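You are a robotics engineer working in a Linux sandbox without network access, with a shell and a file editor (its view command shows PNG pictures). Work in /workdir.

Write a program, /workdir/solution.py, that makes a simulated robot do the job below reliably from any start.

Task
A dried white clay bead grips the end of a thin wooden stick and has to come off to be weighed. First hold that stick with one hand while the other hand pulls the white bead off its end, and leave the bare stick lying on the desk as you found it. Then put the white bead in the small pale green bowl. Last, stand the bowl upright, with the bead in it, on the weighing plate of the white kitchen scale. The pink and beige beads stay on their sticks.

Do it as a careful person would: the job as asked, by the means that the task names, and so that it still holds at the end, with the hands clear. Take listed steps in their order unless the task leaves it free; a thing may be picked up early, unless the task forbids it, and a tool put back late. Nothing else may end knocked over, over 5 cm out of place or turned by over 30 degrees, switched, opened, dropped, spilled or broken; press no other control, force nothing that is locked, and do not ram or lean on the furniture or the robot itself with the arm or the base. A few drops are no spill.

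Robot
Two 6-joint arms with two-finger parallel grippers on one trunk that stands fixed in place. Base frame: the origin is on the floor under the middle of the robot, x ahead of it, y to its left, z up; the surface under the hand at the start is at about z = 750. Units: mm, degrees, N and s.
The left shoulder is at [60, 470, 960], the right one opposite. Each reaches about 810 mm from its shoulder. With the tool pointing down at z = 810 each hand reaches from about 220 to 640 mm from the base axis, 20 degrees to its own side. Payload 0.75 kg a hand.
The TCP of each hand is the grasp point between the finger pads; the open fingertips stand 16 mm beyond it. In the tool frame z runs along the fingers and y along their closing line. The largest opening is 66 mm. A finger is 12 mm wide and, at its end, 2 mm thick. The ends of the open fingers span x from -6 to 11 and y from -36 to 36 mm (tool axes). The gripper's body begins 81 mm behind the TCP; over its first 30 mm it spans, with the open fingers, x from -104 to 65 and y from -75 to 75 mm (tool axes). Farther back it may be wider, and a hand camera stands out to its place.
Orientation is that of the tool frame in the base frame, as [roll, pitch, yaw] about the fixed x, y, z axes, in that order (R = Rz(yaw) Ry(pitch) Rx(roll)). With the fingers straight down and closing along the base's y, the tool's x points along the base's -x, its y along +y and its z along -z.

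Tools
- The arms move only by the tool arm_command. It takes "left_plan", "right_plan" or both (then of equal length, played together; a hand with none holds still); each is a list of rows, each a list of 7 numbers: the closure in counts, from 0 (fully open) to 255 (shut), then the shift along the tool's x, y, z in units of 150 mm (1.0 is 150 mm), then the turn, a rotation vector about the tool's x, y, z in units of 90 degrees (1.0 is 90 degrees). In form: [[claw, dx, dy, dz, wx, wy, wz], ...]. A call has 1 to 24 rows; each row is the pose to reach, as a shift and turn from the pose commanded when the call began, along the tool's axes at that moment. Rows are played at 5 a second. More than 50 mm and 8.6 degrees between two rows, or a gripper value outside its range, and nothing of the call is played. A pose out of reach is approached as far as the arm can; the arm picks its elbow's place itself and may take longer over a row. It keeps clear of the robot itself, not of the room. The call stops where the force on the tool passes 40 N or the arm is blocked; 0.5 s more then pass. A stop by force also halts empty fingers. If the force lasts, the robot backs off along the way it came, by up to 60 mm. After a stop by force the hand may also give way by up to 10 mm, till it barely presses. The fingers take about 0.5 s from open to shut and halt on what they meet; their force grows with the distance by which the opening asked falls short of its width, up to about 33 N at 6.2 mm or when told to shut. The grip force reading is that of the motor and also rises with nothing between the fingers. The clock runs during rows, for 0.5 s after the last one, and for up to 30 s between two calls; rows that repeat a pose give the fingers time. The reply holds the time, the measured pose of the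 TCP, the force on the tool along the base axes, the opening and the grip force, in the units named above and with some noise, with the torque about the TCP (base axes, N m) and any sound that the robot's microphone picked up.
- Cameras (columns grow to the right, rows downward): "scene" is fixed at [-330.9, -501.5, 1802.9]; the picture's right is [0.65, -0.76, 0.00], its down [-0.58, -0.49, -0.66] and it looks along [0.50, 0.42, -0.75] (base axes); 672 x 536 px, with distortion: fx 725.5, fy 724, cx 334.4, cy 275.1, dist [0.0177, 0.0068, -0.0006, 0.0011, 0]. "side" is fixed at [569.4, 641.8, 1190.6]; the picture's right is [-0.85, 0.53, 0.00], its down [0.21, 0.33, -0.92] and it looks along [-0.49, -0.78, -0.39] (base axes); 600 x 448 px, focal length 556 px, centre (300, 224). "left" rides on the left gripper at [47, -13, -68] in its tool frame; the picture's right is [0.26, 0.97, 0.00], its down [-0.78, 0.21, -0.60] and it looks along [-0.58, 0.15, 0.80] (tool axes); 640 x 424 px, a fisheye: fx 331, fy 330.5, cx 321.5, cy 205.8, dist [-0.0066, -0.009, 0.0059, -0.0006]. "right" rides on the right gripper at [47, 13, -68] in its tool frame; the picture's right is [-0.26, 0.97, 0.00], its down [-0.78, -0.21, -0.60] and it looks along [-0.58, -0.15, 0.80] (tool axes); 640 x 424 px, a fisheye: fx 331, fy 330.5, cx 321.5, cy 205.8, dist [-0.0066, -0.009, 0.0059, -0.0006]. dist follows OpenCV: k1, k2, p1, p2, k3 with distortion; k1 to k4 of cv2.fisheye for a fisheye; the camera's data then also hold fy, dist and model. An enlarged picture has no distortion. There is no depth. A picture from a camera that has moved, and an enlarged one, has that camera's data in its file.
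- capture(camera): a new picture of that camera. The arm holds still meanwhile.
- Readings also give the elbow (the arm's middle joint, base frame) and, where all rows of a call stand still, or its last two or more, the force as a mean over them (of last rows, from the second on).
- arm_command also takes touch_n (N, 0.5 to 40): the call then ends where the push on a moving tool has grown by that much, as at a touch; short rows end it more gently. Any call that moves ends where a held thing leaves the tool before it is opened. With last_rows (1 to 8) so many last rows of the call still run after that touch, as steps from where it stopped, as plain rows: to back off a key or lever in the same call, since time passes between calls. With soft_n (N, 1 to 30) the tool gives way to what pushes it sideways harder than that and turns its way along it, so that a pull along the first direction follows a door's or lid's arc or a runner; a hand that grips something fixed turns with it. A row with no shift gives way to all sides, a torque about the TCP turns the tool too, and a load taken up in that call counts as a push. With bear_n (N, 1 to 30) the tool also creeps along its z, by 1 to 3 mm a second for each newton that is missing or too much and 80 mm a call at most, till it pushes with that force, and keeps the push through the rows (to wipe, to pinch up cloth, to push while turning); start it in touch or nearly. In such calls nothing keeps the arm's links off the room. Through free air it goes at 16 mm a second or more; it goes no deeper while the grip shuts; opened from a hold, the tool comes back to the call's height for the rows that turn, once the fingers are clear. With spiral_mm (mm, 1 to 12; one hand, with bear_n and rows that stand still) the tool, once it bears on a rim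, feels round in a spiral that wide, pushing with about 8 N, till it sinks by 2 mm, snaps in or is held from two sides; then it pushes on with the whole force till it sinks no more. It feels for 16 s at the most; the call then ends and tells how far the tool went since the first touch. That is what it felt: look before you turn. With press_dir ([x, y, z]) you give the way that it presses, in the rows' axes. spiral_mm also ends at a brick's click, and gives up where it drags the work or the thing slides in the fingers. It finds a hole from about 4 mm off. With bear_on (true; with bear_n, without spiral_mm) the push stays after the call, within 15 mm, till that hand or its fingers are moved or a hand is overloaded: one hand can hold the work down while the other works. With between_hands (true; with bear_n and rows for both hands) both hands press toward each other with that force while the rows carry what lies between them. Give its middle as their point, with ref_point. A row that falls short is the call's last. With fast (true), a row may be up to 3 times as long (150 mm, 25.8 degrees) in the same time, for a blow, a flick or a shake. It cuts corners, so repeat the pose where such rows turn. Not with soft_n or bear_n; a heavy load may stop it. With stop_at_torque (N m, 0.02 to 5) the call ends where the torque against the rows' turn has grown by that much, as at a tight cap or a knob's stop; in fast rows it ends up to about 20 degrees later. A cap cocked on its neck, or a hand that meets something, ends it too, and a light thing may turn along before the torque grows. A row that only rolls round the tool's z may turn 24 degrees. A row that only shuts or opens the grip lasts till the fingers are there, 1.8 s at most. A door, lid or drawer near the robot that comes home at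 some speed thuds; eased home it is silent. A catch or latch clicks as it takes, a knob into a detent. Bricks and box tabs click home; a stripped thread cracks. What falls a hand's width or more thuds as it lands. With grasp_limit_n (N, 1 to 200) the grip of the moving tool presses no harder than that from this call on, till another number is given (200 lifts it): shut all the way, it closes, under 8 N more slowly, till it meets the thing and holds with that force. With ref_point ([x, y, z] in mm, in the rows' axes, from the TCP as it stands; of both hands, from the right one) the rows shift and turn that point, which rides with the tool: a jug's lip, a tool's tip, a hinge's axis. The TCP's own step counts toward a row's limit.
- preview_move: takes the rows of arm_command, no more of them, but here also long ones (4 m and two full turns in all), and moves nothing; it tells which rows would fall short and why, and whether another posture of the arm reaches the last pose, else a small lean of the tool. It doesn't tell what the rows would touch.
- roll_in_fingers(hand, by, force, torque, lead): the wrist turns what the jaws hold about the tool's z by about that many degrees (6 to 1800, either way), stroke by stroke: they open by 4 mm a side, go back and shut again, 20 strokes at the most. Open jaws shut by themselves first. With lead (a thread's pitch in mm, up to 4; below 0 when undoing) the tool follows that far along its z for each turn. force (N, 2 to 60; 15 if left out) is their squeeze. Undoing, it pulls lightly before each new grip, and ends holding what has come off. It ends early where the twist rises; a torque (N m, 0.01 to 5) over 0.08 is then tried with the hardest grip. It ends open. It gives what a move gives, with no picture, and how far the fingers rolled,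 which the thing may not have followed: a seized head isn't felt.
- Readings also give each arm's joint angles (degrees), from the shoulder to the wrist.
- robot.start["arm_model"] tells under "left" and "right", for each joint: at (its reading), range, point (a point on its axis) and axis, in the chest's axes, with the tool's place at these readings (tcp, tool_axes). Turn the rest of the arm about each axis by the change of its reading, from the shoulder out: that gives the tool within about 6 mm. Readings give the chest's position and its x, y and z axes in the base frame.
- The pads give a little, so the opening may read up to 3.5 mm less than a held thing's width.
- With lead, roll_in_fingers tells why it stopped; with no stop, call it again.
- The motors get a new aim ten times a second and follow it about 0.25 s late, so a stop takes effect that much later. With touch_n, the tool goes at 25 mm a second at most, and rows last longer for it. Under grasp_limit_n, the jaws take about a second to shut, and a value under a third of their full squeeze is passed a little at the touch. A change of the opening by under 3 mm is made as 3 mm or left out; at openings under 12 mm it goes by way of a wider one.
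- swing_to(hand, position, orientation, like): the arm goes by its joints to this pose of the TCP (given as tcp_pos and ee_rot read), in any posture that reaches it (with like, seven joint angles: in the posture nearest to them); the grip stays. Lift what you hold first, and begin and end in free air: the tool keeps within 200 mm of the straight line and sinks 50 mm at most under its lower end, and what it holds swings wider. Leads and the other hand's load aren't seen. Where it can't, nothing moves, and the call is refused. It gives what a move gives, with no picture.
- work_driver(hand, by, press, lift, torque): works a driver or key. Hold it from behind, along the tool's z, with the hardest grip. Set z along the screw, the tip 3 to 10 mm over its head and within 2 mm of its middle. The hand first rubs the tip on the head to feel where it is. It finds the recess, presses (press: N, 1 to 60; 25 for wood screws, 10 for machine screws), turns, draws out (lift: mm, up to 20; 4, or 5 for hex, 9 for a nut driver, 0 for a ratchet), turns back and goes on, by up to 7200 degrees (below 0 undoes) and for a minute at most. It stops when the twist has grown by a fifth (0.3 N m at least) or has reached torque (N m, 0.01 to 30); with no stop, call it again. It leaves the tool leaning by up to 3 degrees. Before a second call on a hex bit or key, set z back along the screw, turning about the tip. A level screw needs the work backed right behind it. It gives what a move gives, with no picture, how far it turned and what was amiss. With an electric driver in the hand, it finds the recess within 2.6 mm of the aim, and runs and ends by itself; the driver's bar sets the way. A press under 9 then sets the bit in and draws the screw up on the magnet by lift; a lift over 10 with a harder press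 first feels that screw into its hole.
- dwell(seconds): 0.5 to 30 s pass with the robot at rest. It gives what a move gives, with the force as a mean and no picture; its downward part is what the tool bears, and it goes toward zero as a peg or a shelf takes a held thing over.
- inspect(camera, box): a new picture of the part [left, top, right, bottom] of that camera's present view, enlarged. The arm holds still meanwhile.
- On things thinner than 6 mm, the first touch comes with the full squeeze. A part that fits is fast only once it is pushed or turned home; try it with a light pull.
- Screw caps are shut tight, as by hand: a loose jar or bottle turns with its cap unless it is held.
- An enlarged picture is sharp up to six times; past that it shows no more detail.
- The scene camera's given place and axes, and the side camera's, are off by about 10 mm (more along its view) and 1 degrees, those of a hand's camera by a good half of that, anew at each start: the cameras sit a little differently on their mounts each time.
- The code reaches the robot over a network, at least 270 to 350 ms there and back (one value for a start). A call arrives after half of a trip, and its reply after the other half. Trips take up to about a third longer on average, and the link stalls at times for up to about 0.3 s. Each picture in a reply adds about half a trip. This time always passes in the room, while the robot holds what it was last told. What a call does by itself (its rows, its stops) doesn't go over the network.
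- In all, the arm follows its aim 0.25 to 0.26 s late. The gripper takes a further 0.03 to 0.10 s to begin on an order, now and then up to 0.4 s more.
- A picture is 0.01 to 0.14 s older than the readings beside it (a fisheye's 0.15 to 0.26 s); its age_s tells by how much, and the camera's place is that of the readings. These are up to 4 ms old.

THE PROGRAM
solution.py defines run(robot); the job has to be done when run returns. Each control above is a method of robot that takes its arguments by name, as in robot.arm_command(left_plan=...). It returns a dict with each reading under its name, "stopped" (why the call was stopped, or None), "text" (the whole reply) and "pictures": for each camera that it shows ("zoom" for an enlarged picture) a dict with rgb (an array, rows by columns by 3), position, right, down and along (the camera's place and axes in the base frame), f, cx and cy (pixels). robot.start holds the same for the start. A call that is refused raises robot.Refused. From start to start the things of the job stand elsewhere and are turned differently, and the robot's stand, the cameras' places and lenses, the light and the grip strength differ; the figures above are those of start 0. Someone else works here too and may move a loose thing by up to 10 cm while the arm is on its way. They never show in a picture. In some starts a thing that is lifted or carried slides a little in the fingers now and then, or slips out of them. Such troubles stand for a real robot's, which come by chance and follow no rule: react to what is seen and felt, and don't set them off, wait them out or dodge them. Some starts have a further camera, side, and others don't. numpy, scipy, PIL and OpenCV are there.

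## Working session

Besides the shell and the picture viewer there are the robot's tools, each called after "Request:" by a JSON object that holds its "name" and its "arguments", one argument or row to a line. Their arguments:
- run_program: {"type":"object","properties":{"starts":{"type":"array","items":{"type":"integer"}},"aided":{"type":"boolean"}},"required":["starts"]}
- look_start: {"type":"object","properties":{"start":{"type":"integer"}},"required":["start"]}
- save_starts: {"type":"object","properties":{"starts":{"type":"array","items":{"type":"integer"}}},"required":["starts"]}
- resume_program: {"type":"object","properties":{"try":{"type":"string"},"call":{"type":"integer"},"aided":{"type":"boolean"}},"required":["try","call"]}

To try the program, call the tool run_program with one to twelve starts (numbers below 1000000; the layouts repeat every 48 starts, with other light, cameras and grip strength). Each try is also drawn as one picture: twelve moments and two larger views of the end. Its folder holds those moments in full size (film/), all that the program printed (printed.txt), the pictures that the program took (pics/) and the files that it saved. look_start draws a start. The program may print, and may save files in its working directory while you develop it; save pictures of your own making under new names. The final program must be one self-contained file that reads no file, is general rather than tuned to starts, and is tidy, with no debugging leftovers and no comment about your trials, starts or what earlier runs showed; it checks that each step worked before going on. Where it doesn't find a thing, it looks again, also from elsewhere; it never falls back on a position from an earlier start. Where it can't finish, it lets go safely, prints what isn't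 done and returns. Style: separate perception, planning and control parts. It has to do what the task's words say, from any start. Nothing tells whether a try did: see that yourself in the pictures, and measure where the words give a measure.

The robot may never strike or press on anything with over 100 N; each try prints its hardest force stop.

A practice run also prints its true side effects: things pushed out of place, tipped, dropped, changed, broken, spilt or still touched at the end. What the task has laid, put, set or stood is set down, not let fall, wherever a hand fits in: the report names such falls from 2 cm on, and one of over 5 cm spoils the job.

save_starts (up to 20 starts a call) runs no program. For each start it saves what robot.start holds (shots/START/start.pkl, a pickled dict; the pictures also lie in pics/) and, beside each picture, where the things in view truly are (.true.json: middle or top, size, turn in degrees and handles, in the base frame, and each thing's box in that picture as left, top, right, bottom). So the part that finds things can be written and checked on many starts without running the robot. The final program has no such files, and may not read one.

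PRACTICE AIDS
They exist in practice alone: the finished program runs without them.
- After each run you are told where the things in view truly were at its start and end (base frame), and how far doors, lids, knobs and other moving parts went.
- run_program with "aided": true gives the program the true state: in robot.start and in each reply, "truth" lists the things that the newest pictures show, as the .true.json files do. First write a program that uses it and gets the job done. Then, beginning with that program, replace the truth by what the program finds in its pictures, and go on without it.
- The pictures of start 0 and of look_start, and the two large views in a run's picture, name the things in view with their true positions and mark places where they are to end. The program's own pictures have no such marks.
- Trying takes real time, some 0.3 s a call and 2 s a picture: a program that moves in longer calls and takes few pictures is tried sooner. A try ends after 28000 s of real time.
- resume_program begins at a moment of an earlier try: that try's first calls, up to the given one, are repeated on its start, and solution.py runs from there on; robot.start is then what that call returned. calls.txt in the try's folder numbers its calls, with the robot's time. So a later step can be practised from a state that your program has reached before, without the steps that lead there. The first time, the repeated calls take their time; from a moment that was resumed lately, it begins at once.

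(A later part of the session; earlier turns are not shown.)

```bash
cd /workdir; cat src/a_head.py src/b_see.py
```

```text
"""Pull the white bead off its stick, put it in the bowl, stand the bowl on the scale.

The file has four parts: perception (pictures to places), planning (places to poses),
control (poses to arm commands) and the job itself. Units: mm, degrees, N; base frame.
"""
from collections import namedtuple

import cv2
import numpy as np
from scipy.optimize import least_squares
from scipy.spatial.transform import Rotation

# The things of the job.
DESK_Z = 750.0
BEAD_RADIUS, BEAD_HALF_LENGTH = 10.5, 11.5
STICK_RADIUS, STICK_LENGTH = 2.0, 79.0
BOWL_RADIUS, BOWL_HEIGHT, BOWL_FLOOR = 41.5, 33.0, 7.0
BOWL_WALL, BOWL_FLARE = 3.0, 18.0
SCALE_LENGTH, SCALE_WIDTH, SCALE_HEIGHT, SCALE_CORNER = 160.0, 120.0, 18.0, 16.0
PLATE_OFFSET = 18.0

# The robot.
FULL_OPENING = 66.0
TIP_X, TIP_Z = 3.3, 16.0
PLATFORM_FRONT, PLATFORM_TOP = 178.0, 835.0
WORK_AREA = ((170.0, 600.0), (-480.0, 480.0))
DESK_MIDDLE = ((320.0, 600.0), (-480.0, 480.0))

UP = np.array([0.0, 0.0, 1.0])
Pose = namedtuple("Pose", "p R")
Sighting = namedtuple("Sighting", "p heading score normal", defaults=[UP])


class Setback(Exception):
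    """A step did not work out; it may be tried again."""


def expect(condition, complaint):
    if not condition:
        raise Setback(complaint)


def unit(v):
    return v / np.linalg.norm(v, axis=-1, keepdims=True)


def level(angle):
    """The horizontal unit vector(s) at this azimuth."""
    a = np.radians(angle)
    return np.stack([np.cos(a), np.sin(a), np.zeros_like(a)], -1)


def azimuth(v):
    return float(np.degrees(np.arctan2(v[1], v[0])))


def wrap(angle):
    return (angle + 180.0) % 360.0 - 180.0


def turn(vector):
    return Rotation.from_rotvec(vector, degrees=True).as_matrix()


def turn_vector(R):
    return Rotation.from_matrix(R).as_rotvec(degrees=True)


def turn_between(a, b):
    return Rotation.align_vectors([b], [a])[0].as_matrix()


def angle_between(a, b):
    return float(np.degrees(np.arccos(np.clip(unit(a) @ unit(b), -1, 1))))


def span(a, b):
    """Horizontal distance."""
    return float(np.hypot(a[0] - b[0], a[1] - b[1]))


def at_height(p, z):
    return np.array([p[0], p[1], z], float)


# ======================================================================================
# Perception
# ======================================================================================

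# Colours as (blueness, greenness): log ratios of the channels, less those of the desk.
COLOURS = {"desk": (0.0, 0.0), "white": (0.125, 0.03), "glaze": (0.18, 0.12),
           "mat": (0.23, 0.08)}
DISPLAY_COLOUR = (0.11, 0.105)


class Camera:
    """The geometry of one picture."""

    def __init__(self, picture):
        self.position = np.array(picture["position"], float)
        axes = np.array([picture["right"], picture["down"], picture["along"]], float).T
        self.axes = Rotation.from_matrix(axes).as_matrix()
        self.focal = np.array([picture["f"], picture.get("fy", picture["f"])], float)
        self.centre = np.array([picture["cx"], picture["cy"]], float)
        self.fisheye = picture.get("model") == "fisheye"
        self.dist = np.zeros(5)
        given = np.array(picture.get("dist", []), float)[:5]
        self.dist[:len(given)] = given

    def project(self, points):
        x, y, z = np.moveaxis((points - self.position) @ self.axes, -1, 0)
        k = self.dist
        if self.fisheye:
            r = np.hypot(x, y) + 1e-9
            angle = np.minimum(np.arctan2(r, z), 1.5)
            gain = angle * np.polyval([k[3], k[2], k[1], k[0], 1.0], angle ** 2) / r
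            x, y = x * gain, y * gain
        else:
            x, y = np.clip([x, y] / np.maximum(z, 1e-3), -1.2, 1.2)
            r2 = x * x + y * y
            gain = np.polyval([k[4], k[1], k[0], 1.0], r2)
            x, y = (x * gain + 2 * k[2] * x * y + k[3] * (r2 + 2 * x * x),
                    y * gain + 2 * k[3] * x * y + k[2] * (r2 + 2 * y * y))
        return np.stack([x, y], -1) * self.focal + self.centre

    def along_ray(self, point, z):
        """The point at this height that the picture shows in the same place."""
        return self.position + (point - self.position) * (
            (z - self.position[2]) / (point[2] - self.position[2]))


def sample(image, pixels):
    """The image's values at these pixels; zero outside it."""
    grid = pixels.astype(np.float32).reshape(len(pixels), -1, 2)
    return cv2.remap(image, grid, None, cv2.INTER_LINEAR).reshape(pixels.shape[:-1])


def log_colours(picture):
    """Each pixel's lightness, blueness and greenness."""
    log = np.log(cv2.GaussianBlur(picture["rgb"].astype(np.float32), (0, 0), 0.8) + 4)
    red, green, blue = np.moveaxis(log, -1, 0)
    return log.mean(2), blue - (red + green) / 2, green - red


def ground_colours(camera, channels, area):
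    """The brighter ones among the colours that this part of the desk's plane shows."""
    pixels = camera.project(ground_grid(area, DESK_Z, 5.0))
    seen = sample(np.ones_like(channels[0]), pixels) > 0.99
    values = np.stack([sample(c, pixels)[seen] if seen.sum() > 200 else c[::4, ::4].ravel()
                       for c in channels], 1)
    return values[values[:, 0] > np.percentile(values[:, 0], 90) - 0.55]


def desk_tint(values):
    """The common one of these colours that is not another common one's white or mat."""
    edges = np.arange(-0.805, 0.81, 0.01)
    counts = cv2.GaussianBlur(np.histogram2d(*values[:, 1:].T, edges)[0], (0, 0), 2)
    merit = counts.copy()
    for name in ("white", "glaze", "mat"):
        merit -= 6 * np.roll(counts, np.round(np.array(COLOURS[name]) * 100).astype(int), (0, 1))
    return edges[list(np.unravel_index(merit.argmax(), merit.shape))] + 0.005


def smooth(image):
    small = cv2.resize(image.astype(np.float32), None, fx=0.125, fy=0.125,
                       interpolation=cv2.INTER_AREA)
    return cv2.resize(cv2.GaussianBlur(small, (0, 0), 4), image.shape[::-1])


class View(Camera):
    """A picture, with each pixel's likeness (0 to 1) to the materials of the job.

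    `clear` marks the pixels that nothing known hides, `lit` the bright ones among them.
    """

    def __init__(self, picture, tint, shift=np.zeros(3)):
        super().__init__(picture)
        self.position = self.position + shift
        channels = log_colours(picture)
        values, desk = ground_colours(self, channels, WORK_AREA), np.r_[0, tint]
        for _ in range(3):
            gap = np.linalg.norm(values[:, 1:] - desk[1:], axis=1)
            desk = np.median(values[gap <= max(0.05, gap.min())], 0)
        light, blue, green = (c - float(d) for c, d in zip(channels, desk))
        bare = (light > -0.7) & (np.hypot(blue, green) < 0.06)
        weight = smooth(bare) + 0.05
        light, blue, green = (c - smooth(c * bare) / weight for c in (light, blue, green))

        def closeness(colour):
            return np.exp(-((blue - colour[0]) ** 2 + (1.5 * (green - colour[1])) ** 2) / 0.004)

        votes = {name: closeness(colour) for name, colour in COLOURS.items()}
        total = sum(votes.values()) + 0.01
        self.maps = {name: vote / total for name, vote in votes.items()}
        self.maps["display"] = closeness(DISPLAY_COLOUR)
        self.maps["wood"] = np.clip((-blue - 0.06) / 0.16, 0, 1)
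        self.lit = np.clip((light + 0.9) / 0.2, 0, 1)
        self.clear = np.ones_like(self.lit)

    def hide(self, points):
        """Leave out the part of the picture that a thing with these corners covers."""
        hull = cv2.convexHull(self.project(points).round().astype(np.int32))
        for mask in (self.lit, self.clear):
            cv2.fillConvexPoly(mask, hull, 0.0)

    def evidence(self, name, points):
        """At each point: whether the material (or "not" it) shows, and whether one can tell."""
        pixels = self.project(points)
        shows = sample(self.maps[name.split()[-1]] * self.lit, pixels)
        if name.startswith("not "):
            seen = sample(self.clear, pixels)
            return seen - shows, seen
        return shows, sample(self.lit, pixels)


def ground_grid(area, z, step):
    x, y = np.meshgrid(*(np.arange(low, high, step) for low, high in area), indexing="ij")
    return np.stack([x, y, np.full_like(x, z)], -1)


def around(point, radius):
    return tuple((c - radius, c + radius) for c in point[:2])


def box_distance(u, v, length, width, corner):
    """Signed distance from a rectangle with rounded corners."""
    a, b = np.abs(u) - length / 2 + corner, np.abs(v) - width / 2 + corner
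    return np.hypot(np.maximum(a, 0), np.maximum(b, 0)) + np.minimum(np.maximum(a, b), 0) - corner


def scale_distance(u, v):
    return box_distance(u + PLATE_OFFSET, v, SCALE_LENGTH, SCALE_WIDTH, SCALE_CORNER)


def ring(inner, outer):
    return lambda u, v: (np.hypot(u, v) >= inner) & (np.hypot(u, v) <= outer)


def strip(start, end, inner, outer):
    return lambda u, v: (u >= start) & (u <= end) & (np.abs(v) >= inner) & (np.abs(v) <= outer)


# What a thing looks like from above: which material shows in which region (u along the
# thing's heading, v across) and how much that counts; then the height at which it is
# seen, the grid step, the pattern's radius and the headings to try.
Pattern = namedtuple("Pattern", "parts height step size headings")
BEAD = Pattern([("white", ring(0, 8), 1), ("not white", ring(16, 22), 1),
                ("not white", ring(17, 28), 1), ("not mat", ring(16, 22), 0.5)],
               BEAD_RADIUS, 1.5, 29, [0])
BEAD_ON_STICK = Pattern([("white", ring(0, 8), 1), ("not white", ring(16, 22), 1),
                         ("wood", strip(20, 65, 0, 1.6), 0.8), ("desk", strip(0, 65, 16, 22), 0.7),
                         ("not wood", strip(20, 65, 7, 12), 1)],
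                        BEAD_RADIUS - 1, 1.5, 69, range(0, 360, 4))
BARE_STICK = Pattern([("wood", strip(-36, 36, 0, 1.6), 1), ("desk", strip(-36, 36, 7, 13), 1),
                      ("not wood", lambda u, v: strip(45, 55, 0, 2)(np.abs(u), v), 1)],
                     STICK_RADIUS, 1.5, 56, range(0, 180, 3))
BOWL = Pattern([("glaze", ring(0, 36), 1), ("not glaze", ring(48, 60), 1),
                ("not mat", ring(48, 60), 0.7)], BOWL_HEIGHT, 3.0, 61, [0])
SCALE = Pattern([("white", lambda u, v: (scale_distance(u, v) < -6) & (u > -60), 1),
                 ("white", lambda u, v: (np.abs(scale_distance(u, v) + 9) < 5) & (u > -60), 1),
                 ("not white", lambda u, v: np.abs(scale_distance(u, v) - 13) < 7, 1),
                 ("desk", lambda u, v: np.abs(scale_distance(u, v) - 13) < 7, 0.6),
                 ("display", lambda u, v: strip(-90, -70, 0, 30)(u, v - 4), 0.7)],
                SCALE_HEIGHT, 4.0, 135, range(0, 360, 6))


def search(view, pattern, area, z):
    """The place and heading in the area, at this height, that fit the pattern best."""
    half = int(pattern.size / pattern.step) + 1
    margin = half * pattern.step
    grid = ground_grid([(low - margin, high + margin) for low, high in area], z, pattern.step)
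    layers = [view.evidence(name, grid) for name, _, _ in pattern.parts]
    x, y = (np.indices((2 * half + 1,) * 2) - half) * pattern.step
    best = Sighting(grid[0, 0], 0.0, -1.0)
    for heading in pattern.headings:
        c, s, _ = level(heading)
        score = 1.0
        for layer, (_, region, weight) in zip(layers, pattern.parts):
            mask = region(c * x + s * y, c * y - s * x).astype(np.float32)
            shows, seen = (cv2.matchTemplate(m, mask / mask.sum(), cv2.TM_CCORR) for m in layer)
            score = score * (1 - weight + weight * shows / np.maximum(0.4, 0.85 * seen + 0.15))
        i, j = np.unravel_index(score.argmax(), score.shape)
        if score[i, j] > best.score:
            best = Sighting(grid[i + half, j + half], float(heading), float(score[i, j]))
    return best


def trace_edges(inside, valid, pixels, normals, reach):
    """Along each outward normal: how far off the map falls most steeply, and if clearly."""
    width = 3
    steps = np.arange(-reach - width, reach + width + 1.0)
    lines = pixels[:, None] + steps[:, None] * normals[:, None]
    kernel = np.float32([[1] * width + [0] + [-1] * width]) / width
    fall = cv2.filter2D(sample(inside, lines), -1, kernel)
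    fall *= cv2.erode(sample(valid, lines), np.ones((1, 2 * width + 1))) > 0.5
    fall, steps = fall[:, width:-width], steps[width:-width]
    peak = (fall * (1 - 0.3 * np.abs(steps) / reach)).argmax(1)
    weight = np.maximum(fall, 0) ** 2 * (np.abs(steps - steps[peak][:, None]) <= 2) + 1e-9
    return weight @ steps / weight.sum(1), fall[np.arange(len(peak)), peak] > 0.4


def fit_outline(camera, inside, valid, outline, guess, spread, reaches):
    """Adjust a model till its outline lies on the edges of a map.

    outline(parameters) gives points of the outline, points a little further along it and
    points a little outside it. Returns the parameters and the part of the outline that
    was confirmed.
    """
    guess = np.array(guess, float)
    parameters, confirmed = guess, 0.0
    for reach in reaches:
        pixels, ahead, outside = (camera.project(p) for p in outline(parameters))
        normals = unit(ahead - pixels)[:, ::-1] * [1, -1]
        normals *= np.sign(((outside - pixels) * normals).sum(1))[:, None]
        offsets, clear = trace_edges(inside, valid, pixels, normals, reach)
        if clear.sum() < 6:
            return parameters, 0.0
        edges = pixels + offsets[:, None] * normals

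        def misses(x):
            return ((camera.project(outline(x)[0]) - edges) * normals).sum(1)[clear]

        def residuals(x):
            miss = misses(x)
            return np.r_[miss / np.hypot(1, miss / tolerance) ** 0.8, (x - guess) / spread]

        tolerance = max(1.0, reach / 5)
        parameters = least_squares(residuals, parameters).x
        confirmed = float((np.abs(misses(parameters)) < 2).sum() / len(clear))
    return parameters, confirmed


def circle(centre, normal, radius, count=72):
    a = unit(np.cross(normal, [0.6, 0.8, 0.0] if abs(normal[2]) > 0.5 else UP))
    c, s, _ = level(np.linspace(0, 360, count, endpoint=False)).T
    out = np.outer(c, a) + np.outer(s, np.cross(normal, a))
    points = centre + radius * out
    return points, points + 0.01 * radius * np.cross(normal, out), points + 0.05 * radius * out


def pixels_across(view, point, size):
    return max(4, int(size * view.focal[0] / np.linalg.norm(point - view.position)))


def measure_bead(view, guess, axis=None):
    """The bead's centre from its outline; its apparent size gives the distance."""
    if axis is None:
        shape = np.eye(3) * (2 * BEAD_RADIUS + BEAD_HALF_LENGTH) / 3
    else:
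        shape = np.eye(3) * BEAD_RADIUS + np.outer(axis, axis) * (BEAD_HALF_LENGTH - BEAD_RADIUS)

    def outline(centre):
        eye = np.linalg.solve(shape, view.position - centre)
        far = eye @ eye
        return [centre + p @ shape for p in circle(eye / far, unit(eye), np.sqrt(1 - 1 / far))]

    reach = pixels_across(view, guess, 5)
    centre, confirmed = fit_outline(view, view.maps["white"], view.lit, outline, guess, 15.0,
                                    [reach, reach, 4, 3])
    return Sighting(centre, 0.0, confirmed)


def stick_axis(heading, with_bead):
    """The direction of a stick on the desk, from its blunt end to its point."""
    return unit(level(heading) - UP * with_bead * (BEAD_RADIUS - STICK_RADIUS) / STICK_LENGTH)


def measure_stick(view, sighting, with_bead):
    """Centre the sighted line on the wood."""
    reach = np.arange(18, 66, 2.0) if with_bead else np.arange(-32, 33, 2.0)
    across = np.arange(-6, 6.1, 0.25)
    side = level(sighting.heading + 90)
    line = sighting.p + np.outer(reach, stick_axis(sighting.heading, with_bead))
    wood, seen = view.evidence("wood", line[:, None] + across[:, None] * side)
    offsets = wood ** 2 @ across / ((wood ** 2).sum(1) + 1e-6)
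    near = np.abs(across - offsets[:, None]) < 3
    good = (wood.max(1) > 0.5) & ((near * (1 - seen)).max(1) < 0.5)
    if good.sum() < 6:
        return sighting._replace(score=0.0)
    slope, shift = np.polyfit(reach[good], offsets[good], 1)
    return Sighting(sighting.p + shift * side, sighting.heading + np.degrees(np.arctan(slope)),
                    sighting.score)


def measure_bowl(view, guess):
    """The centre and the normal of the bowl's rim."""
    def outline(x):
        return circle(x[:3], unit(np.array([x[3], x[4], 1.0])), BOWL_RADIUS, 90)

    reach = pixels_across(view, guess, 10)
    glaze = (view.maps["glaze"] + 0.6 * view.maps["mat"] + 0.4 * view.maps["white"]) * view.lit
    x, confirmed = fit_outline(view, glaze, view.clear, outline, np.r_[guess, 0, 0],
                               np.array([15, 15, 10, 0.04, 0.04]), [reach, reach // 2 + 2, 5, 3])
    return Sighting(x[:3], 0.0, confirmed, unit(np.array([x[3], x[4], 1.0])))


def measure_scale(view, sighting):
    """The middle of the weighing plate, from the scale's outline."""
    out = level(np.linspace(0, 360, 120, endpoint=False))
    radii = np.arange(40, 110, 0.1)
    gaps = box_distance(out[:, :1] * radii, out[:, 1:2] * radii,
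                        SCALE_LENGTH, SCALE_WIDTH, SCALE_CORNER)
    rim = out * radii[np.abs(gaps).argmin(1)][:, None] - [PLATE_OFFSET, 0, 0]

    def outline(x):
        R = turn([x[4], x[5], 0]) @ turn(x[3] * UP)
        along = np.roll(rim, -1, 0) - np.roll(rim, 1, 0)
        return [x[:3] + p @ R.T for p in (rim, rim + 0.1 * along, rim + out)]

    reach = pixels_across(view, sighting.p, 12)
    x, confirmed = fit_outline(view, view.maps["white"], view.lit, outline,
                               np.r_[sighting.p, sighting.heading, 0, 0],
                               np.array([15, 15, 8, 6, 2.5, 2.5]), [reach, reach // 2 + 2, 5, 3])
    return Sighting(x[:3], x[3], confirmed)


def refine_threaded_stick(view, rough):
    bead = measure_bead(view, rough.p, stick_axis(rough.heading, True))
    return measure_stick(view, bead._replace(heading=rough.heading), True)


# A thing is seen where its pattern scores `fit` and its measured outline scores `outline`.
Thing = namedtuple("Thing", "name pattern fit outline refine")
THREADED_STICK = Thing("stick with the white bead", BEAD_ON_STICK, 0.4, 0.4,
                       refine_threaded_stick)
STICK = Thing("bare stick", BARE_STICK, 0.45, 0.45,
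              lambda view, rough: measure_stick(view, rough, False))
WHITE_BEAD = Thing("white bead", BEAD, 0.5, 0.5, lambda view, rough: measure_bead(view, rough.p))
GREEN_BOWL = Thing("bowl", BOWL, 0.3, 0.25, lambda view, rough: measure_bowl(view, rough.p))
WHITE_SCALE = Thing("scale", SCALE, 0.3, 0.35, measure_scale)


def sight(view, thing, point, radius):
    """The thing's measured place near this point and at about its height, or None."""
    rough = search(view, thing.pattern, around(point, radius), point[2])
    if rough.score < thing.fit:
        return None
    fine = thing.refine(view, rough)
    return fine if fine.score >= thing.outline and abs(fine.p[2] - rough.p[2]) < 28 else None


def bare_desk(view, point, radius):
    """What part of the disc round this point of the desk is seen to be bare."""
    disc = ground_grid(around(point, radius), DESK_Z, 3.0).reshape(-1, 3)
    shows, _ = view.evidence("desk", disc[np.hypot(*(disc - point)[:, :2].T) < radius])
    return float((shows > 0.5).mean())


def finger_hulls(opening):
    """For each finger, points in the tool frame that enclose its front part."""
    tip = np.array([[x, y, TIP_Z + 1] for x in (-3, 10) for y in (-1, 4)])
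    root = np.array([[x, y, -45] for x in (-25, 23) for y in (-1, 32)])
    points = np.vstack(np.linspace(tip, root, 8)) + [0, opening / 2, 0]
    return [points * [1, side, 1] for side in (-1, 1)]


def ball_hull(centre, radius):
    return np.vstack([circle(centre, normal, radius, 16)[0] for normal in np.eye(3)])


def bowl_hull(rim):
    return np.vstack([circle(rim - depth * UP, UP, radius, 24)[0]
                      for depth, radius in ((0, BOWL_RADIUS + 5), (BOWL_HEIGHT, BOWL_RADIUS - 8))])


def finger_outline(opening):
    """Points along both fingertips' silhouettes, in the tool frame, as for fit_outline."""
    corners = np.array([[12.4, 10.8, -4.0], [8.3, 2.3, TIP_Z], [8.3, 0.0, TIP_Z],
                        [-1.4, 0.0, TIP_Z], [-8.4, 1.8, -4.0]])
    middle = np.array([3.0, 3.0, 0.0])
    points, ahead = [], []
    for a, b in ((0, 1), (2, 3), (3, 4)):
        for t in np.linspace(0.1, 0.9, 10):
            points.append(corners[a] + t * (corners[b] - corners[a]))
            ahead.append(points[-1] + 0.05 * (corners[b] - corners[a]))
    points = np.array(points)
    return [np.vstack([(p + [0, opening / 2, 0]) * [1, side, 1] for side in (-1, 1)])
            for p in (points, np.array(ahead), points + 0.8 * unit(points - middle))]


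def locate_camera(picture, tool, opening):
    """How far a hand's camera sits from its stated place (tool axes), judged by the fingers."""
    camera = Camera(picture)
    grey = cv2.GaussianBlur(picture["rgb"].astype(np.float32).mean(2), (0, 0), 0.8)
    dark = np.clip(1.6 - 2.0 * grey / np.percentile(grey, 85), 0, 1).astype(np.float32)
    model = finger_outline(opening)

    def outline(shift):
        return [tool.p + (p - shift) @ tool.R.T for p in model]

    shifts = (np.indices((25,) * 3).reshape(3, -1, 1).transpose(1, 2, 0) - 12) * 1.5
    points, _, outside = outline(shifts)
    contrast = (sample(dark, camera.project(points - 2 * (outside - points)))
                - sample(dark, camera.project(points + 2 * (outside - points)))).mean(1)
    return fit_outline(camera, dark, np.ones_like(dark), outline, shifts[contrast.argmax(), 0],
                       5.0, [8, 4, 3])[0]
```

```bash
cd /workdir; cat src/c_plan.py src/d_control.py
```

```text
# ======================================================================================
# Planning
# ======================================================================================

SHOULDERS = {"left": np.array([60.0, 470.0, 960.0]), "right": np.array([60.0, -470.0, 960.0])}
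OTHER = {"left": "right", "right": "left"}
UPPER_ARM, FOREARM, HAND = 305.8, 300.0, 199.7
# Joints: waist, upper arm's dip, elbow's bend, forearm's roll, wrist's pitch, hand's spin.
JOINT_LOW = np.array([-110.0, -150.0, 34.0, -165.0, 15.0, -168.0])
JOINT_HIGH = np.array([110.0, -12.0, 150.0, 165.0, 120.0, 168.0])
# Outer corners of the gripper's body, and its camera's place, in the tool frame.
BODY = np.array([[x, side * y, z] for side in (-1, 1) for x, y, z in (
    (-104, 25, -96), (-111, 25, -117), (-35, 75, -81), (35, 75, -81), (65, 30, -60))], float)
CAMERA_X, CAMERA_Z = 47.0, -68.0
# Where in the fingers each thing is held.
FINGERTIPS = np.array([TIP_X, 0.0, TIP_Z])
BEAD_SEAT = np.array([TIP_X, 0.0, 3.5])
STICK_SEAT = np.array([TIP_X, 0.0, 10.0])
RIM_SEAT = np.array([TIP_X, 0.0, -1.0])
LEANS = range(0, 41, 5)
# Things are carried low, so that a slip does little harm; empty hands travel higher.
BEAD_CARRY_Z, CARRY_GAP, TRAVEL_Z = 811.0, 19.0, 835.0
# How far from its shoulder a hand takes the bowl, and how far it does so with ease.
BOWL_REACH, EASY_REACH = 650.0, 620.0


def forearm_axes(waist, dip):
    return turn(waist * UP) @ turn([0.0, 90.0 + dip, 0.0])


def pose_of(hand, joints):
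    waist, dip, bend = joints[:3]
    forearm = forearm_axes(waist, dip + bend)
    R = forearm @ Rotation.from_euler("ZYZ", joints[3:], degrees=True).as_matrix()
    return Pose(SHOULDERS[hand] + UPPER_ARM * forearm_axes(waist, dip)[:, 2]
                + FOREARM * forearm[:, 2] + HAND * R[:, 2], R)


def joints_of(hand, pose):
    wrist = pose.p - HAND * pose.R[:, 2] - SHOULDERS[hand]
    bend = np.arccos(np.clip((wrist @ wrist - UPPER_ARM ** 2 - FOREARM ** 2)
                             / (2 * UPPER_ARM * FOREARM), -1, 1))
    dip = -np.arctan2(wrist[2], np.hypot(*wrist[:2])) \
        - np.arctan2(FOREARM * np.sin(bend), UPPER_ARM + FOREARM * np.cos(bend))
    waist, dip, bend = azimuth(wrist), np.degrees(dip), np.degrees(bend)
    rest = Rotation.from_matrix(forearm_axes(waist, dip + bend).T @ pose.R)
    return np.r_[waist, dip, bend, rest.as_euler("ZYZ", degrees=True)]


def to_tool(pose, point):
    return (point - pose.p) @ pose.R


def to_base(pose, point):
    return pose.p + point @ pose.R.T


def pointing_down(camera_side):
    """Tool axes with the fingers straight down and the camera toward this azimuth."""
    return turn(camera_side * UP) @ np.diag([1.0, -1.0, -1.0])


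def leaned(R, toward, angle):
    """The axes tipped so that the wrist goes toward this azimuth."""
    return turn(np.cross(UP, level(toward)) * angle) @ R


def placed(R, tool_point, point):
    """The pose with these axes that brings a point of the tool to a point of the room."""
    return Pose(point - R @ tool_point, R)


def shifted(pose, shift):
    return Pose(pose.p + shift, pose.R)


def backed(pose, distance):
    return shifted(pose, -distance * pose.R[:, 2])


def homeward(hand, point):
    return azimuth(SHOULDERS[hand] - point)


def strain(hand, pose):
    """Zero for an easy pose, more near a joint's end or the robot's platform, else infinite."""
    joints = joints_of(hand, pose)
    slack = np.minimum(joints - JOINT_LOW, JOINT_HIGH - joints)
    body = to_base(pose, BODY)
    room = np.maximum(body[:, 0] - PLATFORM_FRONT, body[:, 2] - PLATFORM_TOP).min()
    if slack.min() < 0 or room < 6:
        return np.inf
    return np.maximum(12 - slack, 0).sum() + max(22 - room, 0)


def easiest(hand, options, present):
    """Of (pose, drawback) pairs the pose with the least drawback, strain and wrist travel."""
    wrist = joints_of(hand, present)[3:]
    costs = [drawback + strain(hand, pose) + np.abs(joints_of(hand, pose)[3:] - wrist).sum() / 25
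             for pose, drawback in options]
    expect(np.isfinite(min(costs)), "out of reach")
    return options[int(np.argmin(costs))][0]


def rest_pose(hand):
    point = np.array([310.0, 0.72 * SHOULDERS[hand][1], 930.0])
    return Pose(point, pointing_down(homeward(hand, point)))


def viewpoint(hand, R, point, depth, present, slant=0.25):
    """A pose with about these axes whose camera sees the point from this far beyond the TCP.

    With the usual slant the point shows above the fingertips, with more between them.
    """
    seat = np.array([CAMERA_X - slant * (depth - CAMERA_Z), 0.0, depth])
    return easiest(hand, [(placed(leaned(turn(yaw * UP) @ R, homeward(hand, point), lean),
                                  seat, point), 2 * lean + 2 * abs(yaw))
                          for lean in LEANS for yaw in (0, -10, 10)], present)


def stick_grasp(hand, middle, heading, present):
    """Fingertips on the desk astride the stick's middle, the camera over its blunt end."""
    return easiest(hand, [(placed(leaned(pointing_down(heading + 180 + yaw),
                                         homeward(hand, middle), lean), FINGERTIPS, middle),
                           lean + 3 * abs(yaw))
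                          for lean in range(0, 31, 3) for yaw in (0, -7, 7, -14, 14)], present)


def bead_grasp(hand, centre, present, neighbour=None):
    """The bead between the fingers, which close across the way to a neighbour if it has one."""
    home = homeward(hand, centre)
    options = []
    for yaw in range(-150, 151, 15):
        crowding = 0 if neighbour is None else 20 * abs(
            level(home + yaw + 90) @ unit(neighbour - centre))
        options += [(placed(leaned(pointing_down(home + yaw), home, lean), BEAD_SEAT, centre),
                     lean + crowding) for lean in LEANS]
    return easiest(hand, options, present)


def waiting_pose(hand, present):
    """With the bead, out of the other hand's way."""
    return bead_grasp(hand, np.array([present.p[0], 0.45 * SHOULDERS[hand][1], BEAD_CARRY_Z]),
                      present)


def meeting_point(stick):
    """Where the bead is pulled off: over the place that the stick leaves free."""
    return np.clip(stick - [0, 35, 0], [340, -50, BEAD_CARRY_Z + 2], [450, 40, BEAD_CARRY_Z + 2])


def holding_pose(bead_in_hand, bead):
    """The left hand offers the bead to the right one, the stick sloping up toward it."""
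    return placed(leaned(pointing_down(-90), 90, 30), bead_in_hand, bead)


def pulling_pose(bead):
    return placed(leaned(pointing_down(90), -90, 40), BEAD_SEAT, bead)


def rim_grasps(rim, normal):
    """Poses that pinch the bowl's wall, the fingers along its flare."""
    tilt = turn_between(UP, normal)
    return [placed(tilt @ leaned(pointing_down(side + flip), side, BOWL_FLARE), RIM_SEAT,
                   rim + (BOWL_RADIUS - BOWL_WALL / 2) * tilt @ level(side))
            for side in range(0, 360, 10) for flip in (-90, 90)]


def rim_grasp(hand, bowl, present):
    return easiest(hand, [(pose, strain(hand, backed(pose, 45)))
                          for pose in rim_grasps(bowl.p, bowl.normal)], present)


def bowl_placing(hand, R, rim_in_hand, rim, present):
    """The pose, with these axes turned about the vertical, that brings the held rim there."""
    poses = [placed(turn(yaw * UP) @ R, rim_in_hand, rim) for yaw in range(-180, 180, 10)]
    return easiest(hand, [(pose, strain(hand, backed(pose, 45))) for pose in poses], present)


def stretch(hand, *points):
    return max(span(point, SHOULDERS[hand]) for point in points)


def handiest(*points):
    return min(SHOULDERS, key=lambda hand: stretch(hand, *points))


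def relay_spots(bowl, obstacles):
    """Points of the desk where one hand can leave the bowl for the other, the nearest first."""
    spots = ground_grid(((255, 441), (-140, 141)), DESK_Z, 10.0).reshape(-1, 3)
    return sorted((spot for spot in spots
                   if max(stretch(hand, spot) for hand in SHOULDERS) < EASY_REACH
                   and all(span(spot, point) > BOWL_RADIUS + 28 for point in obstacles)),
                  key=lambda spot: span(spot, bowl))


def path(hand, start, goal, shares):
    """Poses on a straight line, turning the way that the joints can follow."""
    first, last = joints_of(hand, start), joints_of(hand, goal)
    twist = turn_vector(goal.R @ start.R.T)
    direct = np.linalg.norm(twist) < 45 and np.abs(last - first).max() < 120
    return [Pose(start.p + t * (goal.p - start.p), turn(t * twist) @ start.R if direct
                 else pose_of(hand, first + t * (last - first)).R) for t in shares]


def path_length(hand, start, goal):
    """In mm, with a degree counted as five."""
    poses = path(hand, start, goal, np.linspace(0, 1, 7))
    return sum(max(np.linalg.norm(b.p - a.p), 5 * np.linalg.norm(turn_vector(b.R @ a.R.T)))
               for a, b in zip(poses, poses[1:]))


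# ======================================================================================
# Control
# ======================================================================================

# How far friction leaves each joint behind its command.
JOINT_LAG = np.array([0.1, 0.9, 0.4, 0.15, 0.25, 0.15])
ROW_SHIFT, ROW_TURN, MOST_ROWS = 49.0, 8.4, 24
BRISK, CAREFUL, GENTLE = 35.0, 20.0, 8.0
# Shut fingers that stay this far apart hold something, or hold the bead.
THIN, THICK = 0.6, 12.0


class Arm:
    """One arm: its readings, the pose that it is meant to have and the one it was told."""

    def __init__(self, hand, start):
        self.hand = hand
        self.claw = 0.0
        self.read(start)
        self.forget_command()

    def read(self, reply):
        self.pose = Pose(np.array(reply[self.hand + "_tcp_pos"], float), Rotation.from_euler(
            "xyz", reply[self.hand + "_ee_rot"], degrees=True).as_matrix())
        self.opening = reply[self.hand + "_gripper_width"]

    def forget_command(self):
        self.aim = self.command = self.pose
        self.sense = np.zeros(6)

    def grips(self, least):
        """Whether the fingers were told to shut and something keeps them this far apart."""
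        return self.claw == 255 and self.opening > least

    def commands_for(self, start, poses):
        """Commands that lead each joint by its lag, in the sense in which it is to turn."""
        before, commands = joints_of(self.hand, start), []
        for pose in poses:
            joints = joints_of(self.hand, pose)
            moves = np.abs(joints - before) > 0.04
            self.sense = np.where(moves, np.sign(joints - before), self.sense)
            before = np.where(moves, joints, before)
            commands.append(pose_of(self.hand, joints + JOINT_LAG * self.sense))
        self.aim = poses[-1]
        return commands

    def absorb_error(self):
        """After a free move, count what is left of the error as an offset of the commands."""
        error = joints_of(self.hand, self.pose) - joints_of(self.hand, self.aim)
        self.command = pose_of(self.hand, joints_of(self.hand, self.command) + 0.7 * error)

    def rows_for(self, commands):
        R = self.command.R
        return [[float(x) for x in (self.claw, *to_tool(self.command, pose.p) / 150,
                                    *turn_vector(R.T @ pose.R) / 90)] for pose in commands]


class Motion:
    """Moves the arms and works the grippers."""

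    def __init__(self, robot):
        self.robot = robot
        self.arms = {hand: Arm(hand, robot.start) for hand in SHOULDERS}

    def move(self, goals, step=BRISK, within=None, touching=False):
        """Take each hand to its goal; with `within`, correct till it is that near."""
        for _ in range(4):
            starts = {hand: self.arms[hand].aim if touching else self.arms[hand].pose
                      for hand in goals}
            length = max(path_length(hand, starts[hand], goals[hand]) for hand in goals)
            count = int(1.2 * length / step) + 2
            shares = 1 - (1 - np.arange(1, count + 1) / count) ** 1.5
            self.play({hand: self.arms[hand].commands_for(
                starts[hand], path(hand, starts[hand], goal, shares))
                for hand, goal in goals.items()})
            for hand in () if touching else goals:
                self.arms[hand].absorb_error()
            if within is None or all(np.linalg.norm(self.arms[hand].pose.p - goal.p) < within
                                     for hand, goal in goals.items()):
                return

    def rise(self, hand, height, step=BRISK):
        """Go straight up to this height, if the hand is below it."""
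        pose = self.arms[hand].pose
        if pose.p[2] < height - 8:
            self.move({hand: Pose(at_height(pose.p, height), pose.R)}, step)

    def touch_down(self, hand, pose, beyond=18.0):
        """Sink to the pose and on, till something holds the hand up; then stop pressing."""
        arm = self.arms[hand]
        for depth in np.arange(2.0, beyond, 3.0):
            self.move({hand: shifted(pose, -depth * UP)}, GENTLE, touching=True)
            if arm.pose.p[2] - arm.aim.p[2] > 2.8:
                arm.aim, arm.sense = arm.pose, np.zeros(6)
                self.play({hand: [shifted(arm.pose, -1.0 * UP)]})
                return
        raise Setback("nothing was felt under the hand")

    def grip(self, hand, opening):
        arm, claw = self.arms[hand], 255 * (1 - opening / FULL_OPENING)
        if claw != arm.claw or opening and abs(arm.opening - opening) > 4:
            arm.claw = claw
            self.play({hand: [arm.command] * 3})

    def play(self, commands):
        """Send the commands, split into rows and calls of the sizes that are allowed."""
        fine = {hand: [] for hand in commands}
        before = [self.arms[hand].command for hand in commands]
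        for poses in zip(*commands.values()):
            twists = [turn_vector(b.R @ a.R.T) for a, b in zip(before, poses)]
            count = 1 + int(max(*(np.linalg.norm(twists, axis=1) / ROW_TURN),
                                *(np.linalg.norm(b.p - a.p) / ROW_SHIFT
                                  for a, b in zip(before, poses))))
            for hand, a, b, twist in zip(commands, before, poses, twists):
                fine[hand] += [Pose(a.p + t * (b.p - a.p), turn(t * twist) @ a.R)
                               for t in np.arange(1, count + 1) / count]
            before = poses
        for first in range(0, len(fine[hand]), MOST_ROWS):
            self.send({hand: poses[first:first + MOST_ROWS] for hand, poses in fine.items()})

    def send(self, commands):
        try:
            reply = self.robot.arm_command(**{hand + "_plan": self.arms[hand].rows_for(poses)
                                              for hand, poses in commands.items()})
        except self.robot.Refused as refusal:
            raise Setback("a move was refused (%s)" % refusal)
        for hand, arm in self.arms.items():
            arm.read(reply)
            if hand in commands and reply["stopped"]:
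                arm.forget_command()
            elif hand in commands:
                arm.command = commands[hand][-1]
        expect(not reply["stopped"], reply["stopped"])


class Cameras:
    """Takes pictures; those of the hands' cameras are placed by the fingers they show."""

    def __init__(self, robot, arms):
        self.robot, self.arms = robot, arms
        pictures = robot.start["pictures"]
        self.fixed = [name for name in ("scene", "side") if name in pictures]
        self.colours = {name: [] for name in (*self.fixed, *arms)}
        self.shifts = {hand: locate_camera(pictures[hand], arm.pose, arm.opening)
                       for hand, arm in arms.items()}

    def view(self, name):
        picture = self.robot.capture(camera=name)["pictures"][name]
        self.colours[name].append(
            ground_colours(Camera(picture), log_colours(picture), DESK_MIDDLE))
        tint = desk_tint(np.vstack(self.colours[name]))
        if name in self.fixed:
            return View(picture, tint)
        arm = self.arms[name]
        view = View(picture, tint, arm.pose.R @ self.shifts[name])
        for finger in finger_hulls(arm.opening):
            view.hide(to_base(arm.pose, finger))
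        if arm.grips(THICK):
            view.hide(ball_hull(to_base(arm.pose, BEAD_SEAT), BEAD_RADIUS + 4))
        return view
```

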